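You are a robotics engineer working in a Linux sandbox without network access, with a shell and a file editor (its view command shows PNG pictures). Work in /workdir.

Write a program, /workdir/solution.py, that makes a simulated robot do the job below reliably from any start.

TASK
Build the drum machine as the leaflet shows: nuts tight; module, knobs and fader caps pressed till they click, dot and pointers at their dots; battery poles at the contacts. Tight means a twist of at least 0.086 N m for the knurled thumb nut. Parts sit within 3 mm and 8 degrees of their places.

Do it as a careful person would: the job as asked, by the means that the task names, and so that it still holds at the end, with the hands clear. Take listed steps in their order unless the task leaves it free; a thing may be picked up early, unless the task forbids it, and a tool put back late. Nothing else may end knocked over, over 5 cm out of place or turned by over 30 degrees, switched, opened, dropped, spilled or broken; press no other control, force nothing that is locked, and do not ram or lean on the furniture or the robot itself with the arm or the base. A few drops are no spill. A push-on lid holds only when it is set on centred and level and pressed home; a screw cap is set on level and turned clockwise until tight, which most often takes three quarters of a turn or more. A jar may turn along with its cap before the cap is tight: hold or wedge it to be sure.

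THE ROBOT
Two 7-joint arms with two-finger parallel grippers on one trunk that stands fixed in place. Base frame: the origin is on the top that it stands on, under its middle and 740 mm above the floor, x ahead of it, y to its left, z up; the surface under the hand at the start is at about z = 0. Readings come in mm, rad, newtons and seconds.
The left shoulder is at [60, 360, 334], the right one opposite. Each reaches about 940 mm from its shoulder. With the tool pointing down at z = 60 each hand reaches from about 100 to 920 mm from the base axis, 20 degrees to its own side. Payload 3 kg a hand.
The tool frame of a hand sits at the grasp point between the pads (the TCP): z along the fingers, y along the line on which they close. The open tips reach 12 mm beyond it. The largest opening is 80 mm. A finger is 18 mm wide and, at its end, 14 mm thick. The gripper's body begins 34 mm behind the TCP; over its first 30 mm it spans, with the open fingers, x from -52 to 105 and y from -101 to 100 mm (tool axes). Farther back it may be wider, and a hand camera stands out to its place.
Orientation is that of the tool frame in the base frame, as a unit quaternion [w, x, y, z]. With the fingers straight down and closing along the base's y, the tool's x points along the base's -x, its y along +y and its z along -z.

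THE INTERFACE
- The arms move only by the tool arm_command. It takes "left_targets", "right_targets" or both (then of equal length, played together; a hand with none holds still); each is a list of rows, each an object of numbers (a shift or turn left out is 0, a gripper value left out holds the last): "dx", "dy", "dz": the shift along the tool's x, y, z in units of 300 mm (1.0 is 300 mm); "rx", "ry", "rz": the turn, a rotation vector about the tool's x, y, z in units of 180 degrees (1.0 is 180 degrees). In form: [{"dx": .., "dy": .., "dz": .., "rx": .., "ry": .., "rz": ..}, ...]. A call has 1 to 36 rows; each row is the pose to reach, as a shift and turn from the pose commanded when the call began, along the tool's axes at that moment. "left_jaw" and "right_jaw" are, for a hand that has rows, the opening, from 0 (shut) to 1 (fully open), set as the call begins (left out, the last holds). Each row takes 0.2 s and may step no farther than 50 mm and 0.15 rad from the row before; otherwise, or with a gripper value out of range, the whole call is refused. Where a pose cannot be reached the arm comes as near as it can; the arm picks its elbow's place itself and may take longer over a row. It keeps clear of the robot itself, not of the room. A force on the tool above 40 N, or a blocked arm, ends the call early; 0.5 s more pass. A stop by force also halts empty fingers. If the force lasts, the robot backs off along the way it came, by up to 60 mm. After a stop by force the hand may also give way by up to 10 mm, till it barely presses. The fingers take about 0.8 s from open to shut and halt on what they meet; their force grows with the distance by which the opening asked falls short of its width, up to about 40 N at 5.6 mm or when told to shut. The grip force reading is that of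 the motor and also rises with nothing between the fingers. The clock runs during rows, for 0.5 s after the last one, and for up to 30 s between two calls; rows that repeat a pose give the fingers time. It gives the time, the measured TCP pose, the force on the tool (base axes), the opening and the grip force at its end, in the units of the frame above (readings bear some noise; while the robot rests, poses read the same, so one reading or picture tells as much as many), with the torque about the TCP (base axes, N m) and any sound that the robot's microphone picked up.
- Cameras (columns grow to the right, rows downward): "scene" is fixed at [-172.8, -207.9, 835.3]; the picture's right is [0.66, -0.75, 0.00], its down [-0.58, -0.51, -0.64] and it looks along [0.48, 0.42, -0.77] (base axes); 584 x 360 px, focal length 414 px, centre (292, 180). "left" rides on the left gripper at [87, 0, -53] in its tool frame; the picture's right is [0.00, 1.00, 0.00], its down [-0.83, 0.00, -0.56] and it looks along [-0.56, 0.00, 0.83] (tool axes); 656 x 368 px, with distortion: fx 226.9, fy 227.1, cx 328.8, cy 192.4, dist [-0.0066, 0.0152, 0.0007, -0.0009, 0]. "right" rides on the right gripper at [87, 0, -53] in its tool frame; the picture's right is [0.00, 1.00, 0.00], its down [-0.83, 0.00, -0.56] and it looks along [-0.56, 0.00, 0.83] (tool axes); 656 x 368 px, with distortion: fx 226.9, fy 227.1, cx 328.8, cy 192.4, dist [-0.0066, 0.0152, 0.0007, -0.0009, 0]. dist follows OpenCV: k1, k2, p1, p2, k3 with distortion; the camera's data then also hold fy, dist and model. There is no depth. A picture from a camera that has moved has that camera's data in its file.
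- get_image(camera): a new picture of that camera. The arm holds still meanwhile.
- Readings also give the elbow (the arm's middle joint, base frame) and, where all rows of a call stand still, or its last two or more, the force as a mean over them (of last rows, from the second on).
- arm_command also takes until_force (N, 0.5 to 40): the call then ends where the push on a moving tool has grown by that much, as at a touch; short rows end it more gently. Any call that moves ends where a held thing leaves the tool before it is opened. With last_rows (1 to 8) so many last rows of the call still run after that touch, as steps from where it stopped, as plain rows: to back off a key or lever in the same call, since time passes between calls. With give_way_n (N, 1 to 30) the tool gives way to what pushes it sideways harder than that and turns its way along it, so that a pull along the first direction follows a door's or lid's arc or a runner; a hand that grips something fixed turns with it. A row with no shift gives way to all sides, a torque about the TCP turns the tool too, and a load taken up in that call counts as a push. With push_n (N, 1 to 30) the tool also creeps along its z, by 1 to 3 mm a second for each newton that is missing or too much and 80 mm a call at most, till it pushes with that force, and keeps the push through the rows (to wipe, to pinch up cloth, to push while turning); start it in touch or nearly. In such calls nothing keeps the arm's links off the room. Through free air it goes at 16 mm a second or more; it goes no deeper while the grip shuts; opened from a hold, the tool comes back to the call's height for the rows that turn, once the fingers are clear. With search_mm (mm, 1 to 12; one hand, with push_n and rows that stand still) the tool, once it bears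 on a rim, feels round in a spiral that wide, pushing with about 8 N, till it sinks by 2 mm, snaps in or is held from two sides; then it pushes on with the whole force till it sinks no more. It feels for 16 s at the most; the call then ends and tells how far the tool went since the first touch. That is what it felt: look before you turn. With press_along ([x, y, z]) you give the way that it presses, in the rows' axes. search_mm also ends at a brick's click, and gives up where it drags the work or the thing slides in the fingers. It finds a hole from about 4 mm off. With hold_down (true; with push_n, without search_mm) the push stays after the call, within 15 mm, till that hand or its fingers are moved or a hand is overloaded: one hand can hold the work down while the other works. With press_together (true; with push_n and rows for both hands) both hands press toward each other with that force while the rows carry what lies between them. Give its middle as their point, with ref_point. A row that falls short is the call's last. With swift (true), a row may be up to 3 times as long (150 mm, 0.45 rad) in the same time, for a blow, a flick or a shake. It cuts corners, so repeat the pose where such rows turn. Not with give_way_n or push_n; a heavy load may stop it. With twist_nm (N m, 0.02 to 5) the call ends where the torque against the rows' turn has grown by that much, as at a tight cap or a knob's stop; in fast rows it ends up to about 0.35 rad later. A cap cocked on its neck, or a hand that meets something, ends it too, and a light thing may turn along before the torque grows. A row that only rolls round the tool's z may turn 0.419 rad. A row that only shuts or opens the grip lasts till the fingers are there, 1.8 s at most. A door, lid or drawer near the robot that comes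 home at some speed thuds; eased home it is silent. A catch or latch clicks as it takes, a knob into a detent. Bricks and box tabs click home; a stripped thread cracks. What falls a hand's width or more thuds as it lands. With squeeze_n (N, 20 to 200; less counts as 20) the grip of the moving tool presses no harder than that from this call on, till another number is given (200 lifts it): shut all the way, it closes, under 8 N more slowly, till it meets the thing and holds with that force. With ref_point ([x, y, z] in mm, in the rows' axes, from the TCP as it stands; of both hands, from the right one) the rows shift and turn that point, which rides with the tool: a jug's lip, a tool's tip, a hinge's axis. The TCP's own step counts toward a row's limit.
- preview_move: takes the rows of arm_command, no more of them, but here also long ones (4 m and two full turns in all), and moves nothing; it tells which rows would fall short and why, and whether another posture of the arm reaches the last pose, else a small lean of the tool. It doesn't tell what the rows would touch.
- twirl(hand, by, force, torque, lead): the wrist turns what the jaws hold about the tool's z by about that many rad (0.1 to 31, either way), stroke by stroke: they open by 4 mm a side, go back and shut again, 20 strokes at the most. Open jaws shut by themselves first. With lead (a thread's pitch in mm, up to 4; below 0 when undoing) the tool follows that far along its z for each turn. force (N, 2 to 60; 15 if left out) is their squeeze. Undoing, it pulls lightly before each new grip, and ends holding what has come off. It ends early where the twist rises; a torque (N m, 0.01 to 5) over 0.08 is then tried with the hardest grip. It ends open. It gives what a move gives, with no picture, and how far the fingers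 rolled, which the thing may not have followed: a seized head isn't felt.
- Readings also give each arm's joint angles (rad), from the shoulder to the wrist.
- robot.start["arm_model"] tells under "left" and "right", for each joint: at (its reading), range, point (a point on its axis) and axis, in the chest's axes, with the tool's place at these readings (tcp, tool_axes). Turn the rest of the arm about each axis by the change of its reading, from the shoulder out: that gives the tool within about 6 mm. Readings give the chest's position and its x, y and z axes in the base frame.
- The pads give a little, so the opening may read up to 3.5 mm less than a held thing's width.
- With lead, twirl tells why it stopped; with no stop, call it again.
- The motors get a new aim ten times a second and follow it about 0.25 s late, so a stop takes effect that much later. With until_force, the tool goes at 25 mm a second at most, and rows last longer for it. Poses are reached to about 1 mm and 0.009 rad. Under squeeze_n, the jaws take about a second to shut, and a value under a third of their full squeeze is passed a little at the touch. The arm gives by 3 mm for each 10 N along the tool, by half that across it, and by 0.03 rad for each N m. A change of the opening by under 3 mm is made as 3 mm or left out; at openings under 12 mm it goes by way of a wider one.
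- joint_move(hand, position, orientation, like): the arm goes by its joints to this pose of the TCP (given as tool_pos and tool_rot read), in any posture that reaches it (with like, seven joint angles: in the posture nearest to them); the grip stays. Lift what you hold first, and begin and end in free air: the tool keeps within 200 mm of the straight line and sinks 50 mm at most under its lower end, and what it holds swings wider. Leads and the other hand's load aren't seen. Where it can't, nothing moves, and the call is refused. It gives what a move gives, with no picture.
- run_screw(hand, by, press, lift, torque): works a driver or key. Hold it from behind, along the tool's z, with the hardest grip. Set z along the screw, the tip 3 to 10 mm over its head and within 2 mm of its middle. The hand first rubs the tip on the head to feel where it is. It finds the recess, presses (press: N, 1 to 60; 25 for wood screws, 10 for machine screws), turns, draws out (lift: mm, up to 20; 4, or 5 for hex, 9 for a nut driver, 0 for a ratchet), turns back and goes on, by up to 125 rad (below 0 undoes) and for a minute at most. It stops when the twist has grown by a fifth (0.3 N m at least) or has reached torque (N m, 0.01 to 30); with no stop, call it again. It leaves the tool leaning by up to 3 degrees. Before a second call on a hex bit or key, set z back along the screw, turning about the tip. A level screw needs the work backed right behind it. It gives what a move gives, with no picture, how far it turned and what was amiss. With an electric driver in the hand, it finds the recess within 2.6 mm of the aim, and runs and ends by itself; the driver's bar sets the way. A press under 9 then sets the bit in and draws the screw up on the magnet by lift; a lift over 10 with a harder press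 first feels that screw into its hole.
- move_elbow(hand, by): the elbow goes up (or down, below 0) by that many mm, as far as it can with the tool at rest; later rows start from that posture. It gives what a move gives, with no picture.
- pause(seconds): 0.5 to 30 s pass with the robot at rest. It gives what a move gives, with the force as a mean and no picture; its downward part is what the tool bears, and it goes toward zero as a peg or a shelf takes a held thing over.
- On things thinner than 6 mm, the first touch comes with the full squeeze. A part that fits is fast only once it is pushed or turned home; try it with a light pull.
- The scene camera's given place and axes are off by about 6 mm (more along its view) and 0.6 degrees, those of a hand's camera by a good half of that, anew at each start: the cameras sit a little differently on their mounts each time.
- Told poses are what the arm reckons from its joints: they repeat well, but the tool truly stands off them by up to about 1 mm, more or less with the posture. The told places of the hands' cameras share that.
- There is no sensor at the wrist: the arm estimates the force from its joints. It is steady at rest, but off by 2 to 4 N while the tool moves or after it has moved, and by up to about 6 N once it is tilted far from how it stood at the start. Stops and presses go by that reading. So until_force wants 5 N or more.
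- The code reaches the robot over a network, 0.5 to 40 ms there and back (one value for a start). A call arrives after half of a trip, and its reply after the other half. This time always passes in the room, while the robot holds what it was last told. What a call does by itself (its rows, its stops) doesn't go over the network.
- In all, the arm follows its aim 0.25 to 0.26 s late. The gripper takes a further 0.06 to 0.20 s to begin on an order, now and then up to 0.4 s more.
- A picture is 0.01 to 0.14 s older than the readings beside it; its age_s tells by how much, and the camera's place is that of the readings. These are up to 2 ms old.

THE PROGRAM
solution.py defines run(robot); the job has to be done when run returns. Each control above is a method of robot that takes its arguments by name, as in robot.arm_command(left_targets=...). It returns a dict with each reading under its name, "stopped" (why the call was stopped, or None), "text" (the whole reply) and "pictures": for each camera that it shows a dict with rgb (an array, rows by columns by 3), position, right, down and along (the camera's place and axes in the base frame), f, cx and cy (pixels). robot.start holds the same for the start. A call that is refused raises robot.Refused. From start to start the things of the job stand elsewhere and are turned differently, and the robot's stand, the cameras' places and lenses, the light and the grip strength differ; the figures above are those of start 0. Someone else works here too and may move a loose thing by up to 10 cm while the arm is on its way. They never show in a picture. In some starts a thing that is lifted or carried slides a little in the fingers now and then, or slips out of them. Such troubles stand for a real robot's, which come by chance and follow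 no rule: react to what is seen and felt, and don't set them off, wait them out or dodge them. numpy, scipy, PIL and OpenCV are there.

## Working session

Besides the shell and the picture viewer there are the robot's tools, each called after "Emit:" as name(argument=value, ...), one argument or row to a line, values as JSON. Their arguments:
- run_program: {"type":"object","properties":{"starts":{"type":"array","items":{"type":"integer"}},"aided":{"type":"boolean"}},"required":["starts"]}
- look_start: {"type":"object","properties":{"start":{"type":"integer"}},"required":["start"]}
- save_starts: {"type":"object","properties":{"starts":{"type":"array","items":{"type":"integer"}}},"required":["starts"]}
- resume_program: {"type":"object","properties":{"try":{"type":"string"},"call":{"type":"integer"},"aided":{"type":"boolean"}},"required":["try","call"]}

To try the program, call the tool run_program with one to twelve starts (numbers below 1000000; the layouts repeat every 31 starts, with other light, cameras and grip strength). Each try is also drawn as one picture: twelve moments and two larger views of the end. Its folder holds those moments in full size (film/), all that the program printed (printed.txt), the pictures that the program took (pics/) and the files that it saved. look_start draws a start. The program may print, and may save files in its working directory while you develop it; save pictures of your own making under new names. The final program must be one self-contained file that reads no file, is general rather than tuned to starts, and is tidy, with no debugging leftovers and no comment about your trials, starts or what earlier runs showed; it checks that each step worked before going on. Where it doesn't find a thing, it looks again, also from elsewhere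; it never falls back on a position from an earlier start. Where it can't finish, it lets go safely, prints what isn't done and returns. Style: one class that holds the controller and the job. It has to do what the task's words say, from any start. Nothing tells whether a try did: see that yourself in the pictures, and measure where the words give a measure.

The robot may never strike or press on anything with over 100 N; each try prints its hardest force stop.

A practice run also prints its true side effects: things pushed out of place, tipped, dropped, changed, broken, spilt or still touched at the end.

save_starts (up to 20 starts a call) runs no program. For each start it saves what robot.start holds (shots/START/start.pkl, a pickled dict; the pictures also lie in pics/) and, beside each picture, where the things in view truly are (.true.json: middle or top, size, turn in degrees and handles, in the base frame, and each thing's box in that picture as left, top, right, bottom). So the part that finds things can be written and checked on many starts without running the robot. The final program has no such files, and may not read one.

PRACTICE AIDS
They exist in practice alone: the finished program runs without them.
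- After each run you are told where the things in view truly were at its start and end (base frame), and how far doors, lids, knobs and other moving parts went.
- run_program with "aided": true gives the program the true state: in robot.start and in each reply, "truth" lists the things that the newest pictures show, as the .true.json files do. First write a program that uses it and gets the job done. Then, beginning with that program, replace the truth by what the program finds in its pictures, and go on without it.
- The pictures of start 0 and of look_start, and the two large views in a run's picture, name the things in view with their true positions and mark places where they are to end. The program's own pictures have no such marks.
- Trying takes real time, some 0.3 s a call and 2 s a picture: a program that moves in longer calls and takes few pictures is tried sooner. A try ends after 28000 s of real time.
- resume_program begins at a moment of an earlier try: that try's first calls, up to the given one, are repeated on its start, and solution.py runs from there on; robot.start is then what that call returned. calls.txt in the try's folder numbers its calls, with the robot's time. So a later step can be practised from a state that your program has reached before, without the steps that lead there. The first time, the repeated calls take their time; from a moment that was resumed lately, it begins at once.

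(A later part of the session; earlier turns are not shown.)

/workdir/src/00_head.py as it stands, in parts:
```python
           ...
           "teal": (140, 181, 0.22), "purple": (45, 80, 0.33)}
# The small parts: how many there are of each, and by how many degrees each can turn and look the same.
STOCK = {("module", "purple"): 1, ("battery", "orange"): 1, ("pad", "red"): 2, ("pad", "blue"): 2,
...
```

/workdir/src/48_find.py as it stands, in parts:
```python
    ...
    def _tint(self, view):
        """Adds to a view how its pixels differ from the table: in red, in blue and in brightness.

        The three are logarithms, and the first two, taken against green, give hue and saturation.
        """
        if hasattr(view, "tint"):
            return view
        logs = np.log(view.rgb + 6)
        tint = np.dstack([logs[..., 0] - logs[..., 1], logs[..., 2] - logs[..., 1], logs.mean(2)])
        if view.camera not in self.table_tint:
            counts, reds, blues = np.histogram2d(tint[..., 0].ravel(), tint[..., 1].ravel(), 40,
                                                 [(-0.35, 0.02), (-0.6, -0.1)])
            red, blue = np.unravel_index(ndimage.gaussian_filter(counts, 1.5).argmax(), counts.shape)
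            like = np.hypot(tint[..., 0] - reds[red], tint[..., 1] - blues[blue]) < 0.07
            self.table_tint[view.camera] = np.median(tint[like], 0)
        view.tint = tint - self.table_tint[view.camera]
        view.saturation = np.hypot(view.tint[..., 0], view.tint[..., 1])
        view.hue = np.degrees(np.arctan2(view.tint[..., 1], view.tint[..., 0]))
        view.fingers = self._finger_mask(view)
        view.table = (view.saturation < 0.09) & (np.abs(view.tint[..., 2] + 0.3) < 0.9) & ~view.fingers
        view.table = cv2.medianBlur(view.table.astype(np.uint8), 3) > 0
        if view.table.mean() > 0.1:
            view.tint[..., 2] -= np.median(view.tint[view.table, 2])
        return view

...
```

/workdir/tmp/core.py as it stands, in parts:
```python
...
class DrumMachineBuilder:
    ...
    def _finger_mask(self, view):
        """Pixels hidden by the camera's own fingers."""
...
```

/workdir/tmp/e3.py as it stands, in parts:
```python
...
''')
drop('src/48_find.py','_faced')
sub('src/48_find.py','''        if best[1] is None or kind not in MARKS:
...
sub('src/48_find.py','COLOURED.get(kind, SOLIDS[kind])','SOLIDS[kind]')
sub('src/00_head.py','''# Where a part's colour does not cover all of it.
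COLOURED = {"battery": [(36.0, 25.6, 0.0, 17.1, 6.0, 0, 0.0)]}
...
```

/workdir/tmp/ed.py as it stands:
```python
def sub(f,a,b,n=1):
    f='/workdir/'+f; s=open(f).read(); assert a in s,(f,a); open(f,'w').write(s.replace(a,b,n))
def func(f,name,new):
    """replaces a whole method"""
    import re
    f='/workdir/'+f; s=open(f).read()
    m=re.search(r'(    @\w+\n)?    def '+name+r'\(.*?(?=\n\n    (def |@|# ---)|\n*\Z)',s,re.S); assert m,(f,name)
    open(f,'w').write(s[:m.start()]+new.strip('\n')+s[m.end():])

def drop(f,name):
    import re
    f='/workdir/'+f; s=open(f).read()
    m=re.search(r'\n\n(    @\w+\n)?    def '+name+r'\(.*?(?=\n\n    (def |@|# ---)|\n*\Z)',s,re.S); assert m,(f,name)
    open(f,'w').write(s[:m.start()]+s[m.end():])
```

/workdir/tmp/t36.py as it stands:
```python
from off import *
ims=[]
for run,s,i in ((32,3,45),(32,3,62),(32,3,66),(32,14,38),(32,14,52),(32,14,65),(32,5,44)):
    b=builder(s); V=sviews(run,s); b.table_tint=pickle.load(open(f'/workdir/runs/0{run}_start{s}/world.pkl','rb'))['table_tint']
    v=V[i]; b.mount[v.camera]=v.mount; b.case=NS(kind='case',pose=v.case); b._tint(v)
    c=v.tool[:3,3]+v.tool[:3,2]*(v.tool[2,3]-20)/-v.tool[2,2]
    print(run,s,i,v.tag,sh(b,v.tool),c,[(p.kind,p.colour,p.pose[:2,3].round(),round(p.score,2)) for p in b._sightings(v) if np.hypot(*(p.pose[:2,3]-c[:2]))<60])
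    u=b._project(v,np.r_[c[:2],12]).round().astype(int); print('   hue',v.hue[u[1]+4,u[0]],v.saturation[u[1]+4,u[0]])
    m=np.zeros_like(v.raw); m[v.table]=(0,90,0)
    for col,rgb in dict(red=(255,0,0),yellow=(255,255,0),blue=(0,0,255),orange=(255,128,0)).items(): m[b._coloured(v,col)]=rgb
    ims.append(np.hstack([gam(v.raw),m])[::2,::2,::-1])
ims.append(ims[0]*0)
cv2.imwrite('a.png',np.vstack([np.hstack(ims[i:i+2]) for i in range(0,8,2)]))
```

```bash
cd /workdir/tmp; cat > e4.py <<'EOF'
from ed import *
sub('src/48_find.py','''        view.tint = tint - self.table_tint[view.camera]
        view.saturation = np.hypot(view.tint[..., 0], view.tint[..., 1])
        view.hue = np.degrees(np.arctan2(view.tint[..., 1], view.tint[..., 0]))
        view.fingers = self._finger_mask(view)
        view.table = (view.saturation < 0.09) & (np.abs(view.tint[..., 2] + 0.3) < 0.9) & ~view.fingers
        view.table = cv2.medianBlur(view.table.astype(np.uint8), 3) > 0
        if view.table.mean() > 0.1:
            view.tint[..., 2] -= np.median(view.tint[view.table, 2])
        return view''','''        view.tint = tint = tint - self.table_tint[view.camera]
        view.fingers = self._finger_mask(view)
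        like = np.hypot(tint[..., 0], tint[..., 1]) < 0.09
        if like.mean() > 0.1:
            tint[..., 2] -= np.median(tint[like, 2])
        cast = np.minimum(tint[..., :2] @ SHADOW_CAST, -0.24 * tint[..., 2]).clip(0, 0.3)
        tint[..., :2] -= cast[..., None] * SHADOW_CAST
        view.saturation = np.hypot(tint[..., 0], tint[..., 1])
        view.hue = np.degrees(np.arctan2(tint[..., 1], tint[..., 0]))
        view.table = (view.saturation < 0.09) & (np.abs(tint[..., 2] + 0.3) < 0.95) & ~view.fingers
        view.table = cv2.medianBlur(view.table.astype(np.uint8), 3) > 0
        return view''')
sub('src/00_head.py','''# The small parts: how many''','''SHADOW_CAST = np.array([0.33, -0.94])   # the way in which the table's red and blue shift in shadows
# The small parts: how many''')
EOF
python3 e4.py; cd ..; ./build.sh; cd tmp; python3 t36.py; cat t22.py
```

```text
1604 solution.py
32 3 45 hover pad [ 162.5 -240.8   99.5] y-101.77 t0.3 [ 162.82 -240.95   20.  ] [('pad', 'yellow', array([ 160., -235.]), 0.93)]
   hue -74.84839 1.4842311
32 3 62 hover nut [ 106.2 -127.5   90.3] y-90.16 t0.2 [ 106.4 -127.5   20. ] [('nut', 'yellow', array([ 106., -128.]), 0.9)]
   hue -58.253048 0.62482524
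32 3 66 hover nut [ 215.9 -201.1   89.8] y-0.34 t0.2 [ 216.18 -201.1    20.  ] [('nut', 'yellow', array([ 215., -201.]), 0.93)]
   hue -66.16491 0.9011011
32 14 38 hover pad [164.3  93.3  97.6] y156.10 t0.3 [164.39  92.96  20.  ] [('pad', 'red', array([161.,  94.]), np.float64(0.74))]
   hue 3.9599338 1.2676367
32 14 52 hover pad [ 113.3 -191.7   98.3] y-125.90 t0.3 [ 113.3  -192.05   20.  ] [('pad', 'yellow', array([ 116., -192.]), 0.93)]
   hue -75.36534 1.5375985
32 14 65 hover nut [ 249.3 -198.3   90. ] y-0.23 t0.1 [ 249.16 -198.3    20.  ] [('nut', 'yellow', array([ 252., -200.]), 0.92)]
   hue -11.816546 0.59241617
32 5 44 hover pad [147.4 -17.4  97.4] y179.31 t0.2 [147.4  -17.09  20.  ] [('knob', 'black', array([151., -38.]), np.float64(0.47)), ('pad', 'yellow', array([147., -17.]), np.float64(0.89))]
   hue -77.5628 1.5469207
from off import *
import time,collections
def alltruth(V):
    T={}
    for v in V:
        for t in v.truth or []: T[(t['name'],tuple(t['centre']))]=t
    return list(T.values())
def survey(run,s):
    b=builder(s%31); A=sviews(run,s); V=[v for v in A if v.tag=='survey' and v.camera!='scene']
    t=time.time()
    b.case=b._find_large('case',V); plate=b._find_large('plate',V); t1=time.time()
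    P=b._parts_in(V); t2=time.time()
    return b,A,V,plate,P,(t1-t,t2-t1)
if __name__=='__main__':
  run=int(sys.argv[1]); ims=[]
  for s in map(int,sys.argv[2:]):
    b,A,V,plate,P,tt=survey(run,s); T=alltruth(A)
    def err(p,sym=360):
        c=[t for t in T if p.kind in t['name'] and (p.kind not in('pad','knob') or p.colour in t['name'])]
        if not c: return None
        t=min(c,key=lambda t:np.hypot(*(p.pose[:2,3]-t['centre'][:2]))); d=np.hypot(*(p.pose[:2,3]-t['centre'][:2]))
        return None if d>20 else (round(d),round((b._yaw(p.pose)-t['yaw']+sym/2)%sym-sym/2) if p.kind!='nut' else 0)
    line=f"s{s} t{tt[0]:.1f}/{tt[1]:.1f} "+' '.join(f"{p.kind}{err(p)}{p.score:.2f}" if p else 'MISSING' for p in (b.case,plate))
    n=collections.Counter(); worst=0; low=9
    for p in P:
        k=b._sort(p); n[k]+=1; e=err(p,{'pad':90,'cap':180}.get(p.kind,360))
        if n[k]>STOCK[k]: line+=f" extra:{k}{p.pose[:2,3].round()}{p.score:.1f}"; continue
        b.loose.append(p); low=min(low,p.score)
        if e is None: line+=f" unk:{p.kind}{p.pose[:2,3].round()}{p.score:.1f}" if p.kind!='cap' else ''
        elif e[0]>6 or abs(e[1])>14: line+=f" off:{p.kind}{e}"
    line+=''.join(f" MISS{k}" for k in STOCK if n[k]<STOCK[k])
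    if plate: b.loose.append(plate)
    t=time.time(); b._carve(V); print(line,f"low{low:.1f} carve{time.time()-t:.1f} wall{b.wall}")
    H=(b.solid*(MAP_LEVELS[:,None,None]+10)).max(0)
    im=cv2.applyColorMap((H/290*255).astype(np.uint8),cv2.COLORMAP_TURBO); im[H==0]=255
    im=cv2.resize(im,None,fx=2,fy=2,interpolation=cv2.INTER_NEAREST)
    for p in b._things():
        for so in BULK.get(p.kind,SOLIDS[p.kind]): cv2.polylines(im,[(((b._apply(p.pose,b._ring(so[0],so[1],so[4],so[5]))[:,:2]-MAP_CORNER)/MAP_CELL*2+.5)[:,::-1]).round().astype(np.int32)],True,(0,0,0))
    ims.append(np.ascontiguousarray(im[::-1,::-1]))
  mont(ims[:6],'a.png',2,1,sys.argv[2:8])
```

```bash
cd /workdir && ls && wc -l src/*.py && cat build.sh
```

```text
__pycache__
build.sh
dev
lg.sh
pics
runs
shots
sm.sh
solution.py
src
start0
tmp
  159 src/00_head.py
   69 src/10_geom.py
   80 src/20_kin.py
   69 src/25_room.py
   64 src/30_motion.py
  196 src/35_travel.py
  166 src/40_vision.py
   59 src/45_case.py
  202 src/48_find.py
   62 src/50_survey.py
  123 src/55_plan.py
   96 src/60_watch.py
  162 src/65_handle.py
   94 src/70_job.py
    3 src/99_run.py
 1604 total
#!/bin/bash
# ./build.sh            -> final solution.py ; ./build.sh dev/x.py -> practice build with logging
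cd /workdir
if [ -z "$1" ]; then cat src/[0-9]*.py > solution.py; else cat src/[0-9]*.py dev/base.py "$@" > solution.py; fi
cat src/[0-9]*.py > tmp/core.py
python3 -m py_compile solution.py && wc -l solution.py
```

```bash
cd /workdir && cat src/00_head.py src/10_geom.py src/20_kin.py src/25_room.py
```

```text
"""Builds the drum machine kit with two arms, from their cameras and force readings alone.

Lengths are in mm, joint angles in rad and yaws in degrees. A pose is a 4x4 matrix in the base
frame. The case's frame lies on the table under its middle, with x along the row of knobs and y
toward them; a part's frame lies under its middle and is parallel to the case's once it is fitted.
"""
from itertools import product
from types import SimpleNamespace

import cv2
import numpy as np
from scipy import ndimage
from scipy.sparse.csgraph import shortest_path
from scipy.spatial.transform import Rotation

HANDS = ("left", "right")
POINTING_DOWN = np.diag([-1.0, 1.0, -1.0, 1.0])
ON_TABLE = np.eye(6)[[0, 1, 5]]     # the twists that a standing thing can make
TIP = 12.0          # finger tips beyond the tool's origin
FINGER = 14.0       # thickness of a finger at its end
FULL_OPENING = 80.0
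CAMERA = np.array([87.0, 0.0, -53.0])
GAMMA = 2.2         # of the pictures
SURVEY_HEIGHT = 440.0
SURVEY_SPOTS = {"left": [(230, 650), (440, 640), (650, 520), (650, 190), (400, 270), (170, 160)],
                "right": [(170, -140), (390, -60), (650, -120), (650, -430), (440, -400), (270, -520)]}

ROOM_GAP = 2.5      # least room to other things where a hand works
WAY_GAP = 15.0      # and on its way there
ROBOT_GAP = 20.0    # least room to the robot's own body
SWING_GAP = 55.0    # and what a move by the joints needs
GRIP_ROOM = 6.0     # between each open finger and the part that it is to take
CARRY_HEIGHT = 75.0     # of a carried part's foot: over all of the kit
LOW_CARRY_HEIGHT = 62.0     # close to its own shoulder, a hand cannot lift higher
ATTEMPTS = 14       # at each step of the job

# The arm stretched upright, from the shoulder: elbow, wrist from the elbow, tool from the wrist.
UPPER_ARM = np.array([82.5, 0.0, 316.0])
FOREARM = np.array([-82.5, 0.0, 384.0])
WRIST = np.array([-88.0, 0.0, 207.0])

# Spheres that cover an arm and its hand, as (link, x, y, z, radius). Link 2 is placed from the
# shoulder, 3 from the elbow, 4 and 5 from the wrist and 6 is the tool's frame.
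ARM_SPHERES = np.array(
    [(0, 0, y, 0, 58) for y in (-62, 62)] + [(2, 0, 0, z, 60) for z in (110, 210)]
    + [(2, 82, y, 316, 58) for y in (-50, 50)] + [(3, -82, 0, z, 58) for z in (80, 150)]
    + [(4, 0, 55, -120, 42), (4, 0, 62, -10, 52), (5, 0, 0, 0, 52)]
    + [(6, 0, 0, -240, 48), (6, 0, 0, -185, 48), (6, 0, 0, -130, 53)] + [(6, 0, y, -66, 32) for y in (-72, -36, 0, 36, 72)]
    + [(6, 0, y, z, 16) for y in (-87, 87) for z in (-48, -85)]
    + [(6, -32, 0, -65, 22), (6, 55, 0, -70, 20), (6, 92, 0, -66, 21)], float)
# Those of a shut finger, as (x, y, z, radius) in the tool's frame.
FINGER_SPHERES = np.array([(-4, 7, 5, 7.5), (4, 7, 5, 7.5), (0, 9, -7, 10), (0, 14, -22, 14)], float)
# The camera's post between the arms.
POST_SPHERES = np.array([(0, 0, 0, 53), (0, 0, 40, 46)]
                        + [(x, y, 91, 16) for x in range(-123, 58, 18) for y in (-14, 14)]
                        + [(-0.255 * z, 0, 100 + z, 22) for z in range(0, 900, 30)], float)

# The map of the room: its corner, cell size and extent, and the heights at which it is carved.
MAP_CORNER = np.array([-100.0, -1000.0])
MAP_CELL = 5.0
MAP_SHAPE = (200, 420)
MAP_LEVELS = np.r_[0:130:10, 140:300:20].astype(float)
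LEAFLET_LEAN = 27.0

# The kit, in the case's frame.
SWITCHES = [(x, y) for y in (-18.0, -64.0) for x in (-43.0, 0.0, 43.0)]
STUDS = [(-92.0, 75.0), (92.0, -75.0), (92.0, 75.0), (-92.0, -75.0)]
SHAFTS = [(x, 68.0) for x in (-54.0, -18.0, 18.0, 54.0)]
STEMS = [(-87.0, -13.0), (87.0, 12.0)]
SOCKET = (46.0, 29.0)
HOLDER = (-32.0, 29.0)
HANDLE = (0.0, 29.0)

# The job in the leaflet's order: each part's kind and colour, and where its foot is to be.
STEPS = [SimpleNamespace(kind=kind, colour=colour, seat=(*place, height)) for kind, colours, places, height in [
    ("module", ["purple"], [SOCKET], 17.2),
    ("battery", ["orange"], [HOLDER], 18.0),
    ("pad", ["blue", "yellow", "red", "red", "blue", "yellow"], SWITCHES, 28.0),
    ("plate", ["cream"], [(0.0, 0.0)], 36.0),
    ("nut", ["yellow"] * 4, STUDS, 39.0),
    ("knob", ["black", "teal", "black", "teal"], SHAFTS, 40.0),
    ("cap", ["orange"] * 2, STEMS, 40.0)] for colour, place in zip(colours, places)]

# How the parts are handled. tips: height of the finger tips over the foot. grips: yaws of the tool
# on the part. turn: degrees by which the part may sit turned. entry, rest: height of the foot where
# the part meets its seat, and where it is let go or pressed. push: newtons that make it click.
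# free: by how much the jaws open to let go of it.
HANDLING = {kind: SimpleNamespace(tips=tips, grips=grips, turn=turn, entry=entry, rest=rest, push=push, free=free)
            for kind, tips, grips, turn, entry, rest, push, free in [
                ("module", 7.5, (0, 180), 360, 24.0, 18.2, 24, 5.0),
                ("battery", 10.0, (0, 180), 360, 28.0, 18.0, 0, 3.8),
                ("pad", 11.0, (0, 90, 180, 270), 90, 36.0, 30.0, 0, 5.0),
                ("plate", 5.5, (0, 180), 360, 52.0, 36.0, 0, 8.0),
                ("nut", 3.0, range(0, 360, 30), 30, 47.0, 43.5, 0, 9.0),
                ("knob", 5.0, (35, 50, 130, 145, 215, 230, 310, 325), 360, 52.0, 41.3, 24, 6.0),
                ("cap", 3.0, (0, 90, 180, 270), 180, 49.0, 40.9, 14, 8.0)]}
FREE_RUN = 2060.0       # degrees that a nut runs down its stud before it bears
NUT_TORQUE = 0.13       # N m, half as much again as a tight nut needs
PITCH = 0.8

# Solids as (length, width, foot, top, x, y, radius of the edges); a width of 0 makes a cylinder.
SOLIDS = {
    "pad": [(30.0, 30.0, 0.0, 17.6, 0, 0, 1.5), (34.0, 34.0, 0.0, 2.5, 0, 0, 0.3)],
    "nut": [(17.4, 0, 0.0, 12.0, 0, 0, 1.0)],
    "knob": [(18.3, 0, 0.0, 16.8, 0, 0, 1.0)],
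    "cap": [(20.0, 13.0, 0.0, 14.0, 0, 0, 1.0)],
    "module": [(39.7, 17.6, 5.5, 15.1, 0, 0, 0.7)],
    "battery": [(45.6, 25.6, 0.0, 17.1, 1.5, 0, 2.0)],
    "plate": [(207.7, 179.9, 0.0, 3.1, 0, 0, 0.0), (55.8, 17.8, 3.1, 17.7, *HANDLE, 0.0)],
    "case": [(11.6, 185.5, 0.0, 38.7, x, 0, 1.5) for x in (-111.2, 111.2)],
}
# Colours beside the table's own, as (least hue, greatest hue, least saturation); see _tint.
COLOURS = {"red": (-12, 14, 0.7), "orange": (-55, 10, 0.3), "yellow": (-88, -51, 0.27), "blue": (95, 135, 0.35),
           "teal": (140, 181, 0.22), "purple": (45, 80, 0.33)}
SHADOW_CAST = np.array([0.33, -0.94])   # the way in which the table's red and blue shift in shadows
# The small parts: how many there are of each, and by how many degrees each can turn and look the same.
STOCK = {("module", "purple"): 1, ("battery", "orange"): 1, ("pad", "red"): 2, ("pad", "blue"): 2,
         ("pad", "yellow"): 2, ("nut", "yellow"): 4, ("knob", "black"): 2, ("knob", "teal"): 2, ("cap", "orange"): 2}
SYMMETRY = {"pad": 90, "cap": 180, "module": 180, "battery": 180, "nut": 0, "knob": 0}
# The marks on the parts' tops, as (length, width, x, y, z), with the colour channel that shows
# each best and whether it is brighter (1) or darker (-1) there than the part.
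MARKS = {kind: SimpleNamespace(shape=shape, channel=channel, sign=sign) for kind, shape, channel, sign in [
    ("module", (8.2, 0, -13.0, 0.0, 15.1), 1, 1),
    ("battery", (9.0, 23.0, -16.0, 0.0, 17.1), 0, -1),
    ("nut", (5.0, 0, 0.0, 0.0, 12.0), 0, -1),
    ("knob", (2.8, 10.0, 0.0, 5.0, 17.2), 0, 1),
    ("cap", (18.4, 2.0, 0.0, 0.0, 14.1), 2, 1)]}
BATTERY_LENGTH = 48.4   # with its poles
# The case with all that it may come to hold.
BULK = {"case": [(234.0, 186.0, 0.0, 39.0, 0, 0, 0.0), (202.0, 168.0, 39.0, 54.0, 0, 0, 0.0),
                 (127.0, 19.0, 54.0, 57.0, 0, 68.0, 0.0)]}


class DrumMachineBuilder:
    """The controller of the two arms and the assembly job."""

    class Trouble(Exception):
        """A step did not work out."""

    def __init__(self, robot):
        self.robot = robot
        self.state = robot.start
        self.arms = {hand: self._read_arm(hand) for hand in HANDS}
        self.aim = {hand: self._tool(hand) for hand in HANDS}
        self.mount = {camera: np.zeros(6) for camera in (*HANDS, "scene")}
        self.held = dict.fromkeys(HANDS)
        self.lost = None
        self.barred = []
        self.gauged = None
        self.parked = set()
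        self.clicks = 0
        self.table_tint = {}
        self.case = None
        self.loose = []
        self.done = []
        self.wall = 700.0
        self.solid = np.ones((len(MAP_LEVELS), *MAP_SHAPE), bool)
        self.distances = np.zeros(self.solid.shape, np.float32)

    # ------------------------------------------------------------------ geometry

    @staticmethod
    def _pose(x=0.0, y=0.0, z=0.0, yaw=0.0, pitch=0.0):
        pose = np.eye(4)
        pose[:3, :3] = Rotation.from_euler("ZY", [yaw, pitch], degrees=True).as_matrix()
        pose[:3, 3] = x, y, z
        return pose

    @classmethod
    def _down(cls, x, y, z, yaw=0.0, pitch=0.0):
        """A tool pose with the fingers down; at yaw 0 the camera is on the side of -x."""
        return cls._pose(x, y, z, yaw, pitch) @ POINTING_DOWN

    @staticmethod
    def _shifted(pose, x=0.0, y=0.0, z=0.0):
        pose = pose.copy()
        pose[:3, 3] += x, y, z
        return pose

    @staticmethod
    def _twisted(pose, twist):
        """The pose shifted by twist[:3] and turned about its origin by twist[3:] (degrees)."""
        pose = pose.copy()
        pose[:3, :3] = cv2.Rodrigues(np.radians(twist[3:6]))[0] @ pose[:3, :3]
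        pose[:3, 3] += twist[:3]
        return pose

    @staticmethod
    def _between(start, end):
        """The twist, in base axes, that takes one pose to another."""
        turn = Rotation.from_matrix(end[:3, :3] @ start[:3, :3].T).as_rotvec(degrees=True)
        return np.r_[end[:3, 3] - start[:3, 3], turn]

    @staticmethod
    def _apply(pose, points):
        return np.asarray(points, float) @ pose[:3, :3].T + pose[:3, 3]

    @staticmethod
    def _yaw(pose):
        return np.degrees(np.arctan2(-pose[0, 1], pose[1, 1]))

    @staticmethod
    def _ring(length, width, x=0.0, y=0.0, z=0.0):
        """Corners of a level rectangle, or of a circle if the width is 0, anticlockwise."""
        if width:
            flat = np.array([[1, -1], [1, 1], [-1, 1], [-1, -1]]) * [length / 2, width / 2]
        else:
            angles = np.linspace(0, 2 * np.pi, 24, endpoint=False)
            flat = np.c_[np.cos(angles), np.sin(angles)] * length / 2
        return np.c_[flat + [x, y], np.full(len(flat), z)]

    @classmethod
    def _corners(cls, solid):
        length, width, foot, top, x, y = solid[:6]
        return np.vstack([cls._ring(length, width, x, y, z) for z in (foot, top)])

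    @staticmethod
    def _along(ring, spacing, margin=0.0):
        """Points on a closed polygon with their directions, as rows of six numbers."""
        rows = []
        for start, end in zip(ring, np.roll(ring, -1, axis=0)):
            length = np.linalg.norm(end - start)
            count = max(1, int((length - 2 * margin) / spacing))
            steps = margin + (np.arange(count) + 0.5) * (length - 2 * margin) / count
            way = (end - start) / length
            rows.append(np.c_[start + steps[:, None] * way, np.tile(way, (count, 1))])
        return np.vstack(rows)

    # ------------------------------------------------------------------ kinematics

    def _read_arm(self, hand):
        """Shoulder, joint ranges and the signs that mirror this arm into a common convention."""
        model = self.robot.start["arm_model"][hand]
        mirror = np.sign(model["axis"][0][2])
        signs = np.array([mirror, 1, mirror, 1, mirror, 1, mirror])
        shoulder = np.array(model["point"][1]) + [0, 0, self.robot.start["chest position"][2]]
        return SimpleNamespace(shoulder=shoulder, signs=signs, side=np.sign(shoulder[1]),
                               limits=np.sort(np.array(model["range"]) * signs[:, None]))

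    def _joints(self, hand):
        return np.array(self.state[hand + "_joint angles"]) * self.arms[hand].signs

    def _tool(self, hand):
        w, x, y, z = self.state[hand + "_tool_rot"]
        pose = np.eye(4)
        pose[:3, :3] = Rotation.from_quat([x, y, z, w]).as_matrix()
        pose[:3, 3] = self.state[hand + "_tool_pos"]
        return pose

    @staticmethod
    def _turns(axis, angles):
        """Rotation matrices about y or z, one for each angle."""
        cos, sin = np.cos(angles), np.sin(angles)
        zero, one = np.zeros_like(cos), np.ones_like(cos)
        rows = ([cos, -sin, zero, sin, cos, zero, zero, zero, one] if axis == "z"
                else [cos, zero, sin, zero, one, zero, -sin, zero, cos])
        return np.stack(rows, -1).reshape(-1, 3, 3)

    def _chain(self, hand, joints):
        """Link rotations, elbow, wrist and tool poses for rows of joint angles."""
        joints = np.atleast_2d(joints)
        links, turn = [], np.eye(3)
        for axis, angles in zip("zyzyzyz", joints.T):
            turn = turn @ self._turns(axis, angles)
            links.append(turn)
        elbow = self.arms[hand].shoulder + links[2] @ UPPER_ARM
        wrist = elbow + links[3] @ FOREARM
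        tool = np.tile(np.eye(4), (len(joints), 1, 1))
        tool[:, :3, :3], tool[:, :3, 3] = links[6], wrist + links[5] @ WRIST
        return SimpleNamespace(links=links, elbow=elbow, wrist=wrist, tool=tool)

    def _solve(self, hand, pose):
        """All postures that reach a pose, in closed form for a sweep of the last joint."""
        arm = self.arms[hand]
        q7 = np.tile(np.arange(*arm.limits[6], 0.02), 2)
        branch = np.repeat([1, -1], len(q7) // 2)
        link6 = pose[:3, :3] @ self._turns("z", -q7)
        back = arm.shoulder - pose[:3, 3] + link6 @ WRIST
        upper, fore = np.linalg.norm(UPPER_ARM), np.linalg.norm(FOREARM)
        straight = np.arctan2(*UPPER_ARM[::2]) - np.arctan2(*FOREARM[::2])
        with np.errstate(invalid="ignore"):
            q4 = straight + np.arccos(((back ** 2).sum(1) - upper ** 2 - fore ** 2) / (2 * upper * fore))
            seen4 = -(self._turns("y", -q4) @ UPPER_ARM + FOREARM)
            seen6 = np.einsum("nji,nj->ni", link6, back)
            q6 = (branch * np.arccos(seen4[:, 2] / np.hypot(seen6[:, 0], seen6[:, 2]))
                  - np.arctan2(seen6[:, 0], seen6[:, 2]))
        seen5 = np.einsum("nij,nj->ni", self._turns("y", q6), seen6)
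        q5 = np.arctan2(0.0, seen4[:, 0]) - np.arctan2(seen5[:, 1], seen5[:, 0])
        link3 = link6 @ self._turns("y", -q6) @ self._turns("z", -q5) @ self._turns("y", -q4)
        found = []
        for lean in (1, -1):
            q1 = np.arctan2(lean * link3[:, 1, 2], lean * link3[:, 0, 2])
            q2 = lean * np.arccos(np.clip(link3[:, 2, 2], -1, 1))
            q3 = np.arctan2(lean * link3[:, 2, 1], -lean * link3[:, 2, 0])
            found.append(np.c_[q1, q2, q3, q4, q5, q6, q7])
        found = np.vstack(found)
        found[:, :6] = (found[:, :6] + np.pi) % (2 * np.pi) - np.pi
        return found[((found >= arm.limits[:, 0]) & (found <= arm.limits[:, 1])).all(1)]

    def _strain(self, hand, joints):
        """How awkward postures are: twisted, with the elbow low, or near a joint's end."""
        limits = self.arms[hand].limits
        slack = np.minimum(joints - limits[:, 0], limits[:, 1] - joints)
        slack[:, 3] = np.minimum(2 * slack[:, 3], joints[:, 3] - 0.45)
        sideways = np.abs(self._chain(hand, joints).links[3][:, 2, 1])
        return (0.3 * np.abs(joints[:, 2]) + 0.5 * np.abs(joints[:, 4]) + 4 * sideways ** 2
                + 40 * (np.maximum(0.25 - slack, 0) ** 2).sum(1))

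    # ------------------------------------------------------------------ room to move in

    def _spheres(self, hand, joints, opening=FULL_OPENING, load=None):
        """Middles and radii of the spheres that cover an arm, its fingers and points of a load."""
        chain = self._chain(hand, joints)
        fingers = FINGER_SPHERES + [0, opening / 2, 0, 0]
        extra = [fingers, fingers * [1, -1, 1, 1]] + ([] if load is None else [np.c_[load, np.ones(len(load))]])
        model = np.vstack([ARM_SPHERES, np.insert(np.vstack(extra), 0, 6, axis=1)])
        link = model[:, 0].astype(int)
        shoulder = np.broadcast_to(self.arms[hand].shoulder, chain.elbow.shape)
        origins = np.stack([shoulder] * 3 + [chain.elbow, chain.wrist, chain.wrist, chain.tool[:, :3, 3]], 1)
        turns = np.stack(chain.links, 1)
        return origins[:, link] + np.einsum("nsij,sj->nsi", turns[:, link], model[:, 1:4]), model[:, 4]

    def _base_spheres(self, hand):
        x, y, _ = self.arms[hand].shoulder
        return np.array([(x - 75, y, 40, 85), (x, y, 20, 78), (x, y, 60, 81), (x, y, 100, 81), (x, y, 140, 81),
                         (x, y, 180, 80), (x, y, 240, 64), (x, y, 300, 62)], float)

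    @staticmethod
    def _gap(middles, radii, others):
        """For each row of spheres, the least distance to some other spheres."""
        squares = ((middles ** 2).sum(2)[..., None] - 2 * middles @ others[:, :3].T + (others[:, :3] ** 2).sum(1))
        return (np.sqrt(np.maximum(squares, 0)) - radii[:, None] - others[:, 3]).min((1, 2))

    def _robot_gap(self, hand, middles, radii, other_joints=None):
        """How far an arm stays from the other one and from its own base."""
        other = self._other(hand)
        theirs, sizes = self._spheres(other, self._joints(other) if other_joints is None else other_joints)
        rest = np.vstack([np.c_[theirs[0], sizes], self._base_spheres(other)])
        own = np.vstack([self._base_spheres(hand)] + [np.c_[middles[:1, :2].mean(1), [[62.0]]]])
        upper = np.linalg.norm(middles[:, 8:, None] - middles[:, None, :3], axis=3) - radii[8:, None] - radii[:3]
        return np.minimum.reduce([self._gap(middles, radii, rest), self._gap(middles[:, 8:], radii[8:], own),
                                  upper.min((1, 2))])

    def _room_gap(self, middles, radii, ignore=()):
        """How far spheres stay from the wall, the post, what the map holds and the things of the kit."""
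        gap = np.minimum((self.wall - middles[..., 0] - radii).min(1), self._gap(middles, radii, POST_SPHERES))
        middles, radii = middles[:, 4:], radii[4:]
        cells = np.round((middles[..., :2] - MAP_CORNER) / MAP_CELL).astype(int)
        cells = np.clip(cells, 0, np.array(MAP_SHAPE) - 1)
        above = np.maximum(middles[..., 2] - MAP_LEVELS[:, None, None] - 10, 0)
        mapped = np.hypot(self.distances[:, cells[..., 0], cells[..., 1]], above).min(0)
        gap = np.minimum(gap, (mapped - radii).min(1))
        low = middles[..., 2].min(0) - radii < 110
        if low.any():
            for thing in self._things():
                if not any(thing is other for other in ignore):
                    gap = np.minimum(gap, (self._distance(thing, middles[:, low]) - radii[low]).min(1))
        return gap

    def _distance(self, thing, points):
        """Distances of points from a thing, below zero inside it."""
        local = (points - thing.pose[:3, 3]) @ thing.pose[:3, :3]
        least = np.inf
        for length, width, foot, top, x, y, _ in BULK.get(thing.kind, SOLIDS[thing.kind]):
            out = np.abs(local - [x, y, (foot + top) / 2]) - [length / 2, width / 2, (top - foot) / 2]
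            if not width:
                out[..., :2] = np.stack([np.linalg.norm(local[..., :2], axis=-1) - length / 2, -np.abs(out[..., 1])], -1)
            least = np.minimum(least, np.linalg.norm(np.maximum(out, 0), axis=-1) + np.minimum(out.max(-1), 0))
        return least

    def _things(self):
        return self.loose + ([self.case] if self.case else [])

    @staticmethod
    def _other(hand):
        return HANDS[hand == "left"]
```

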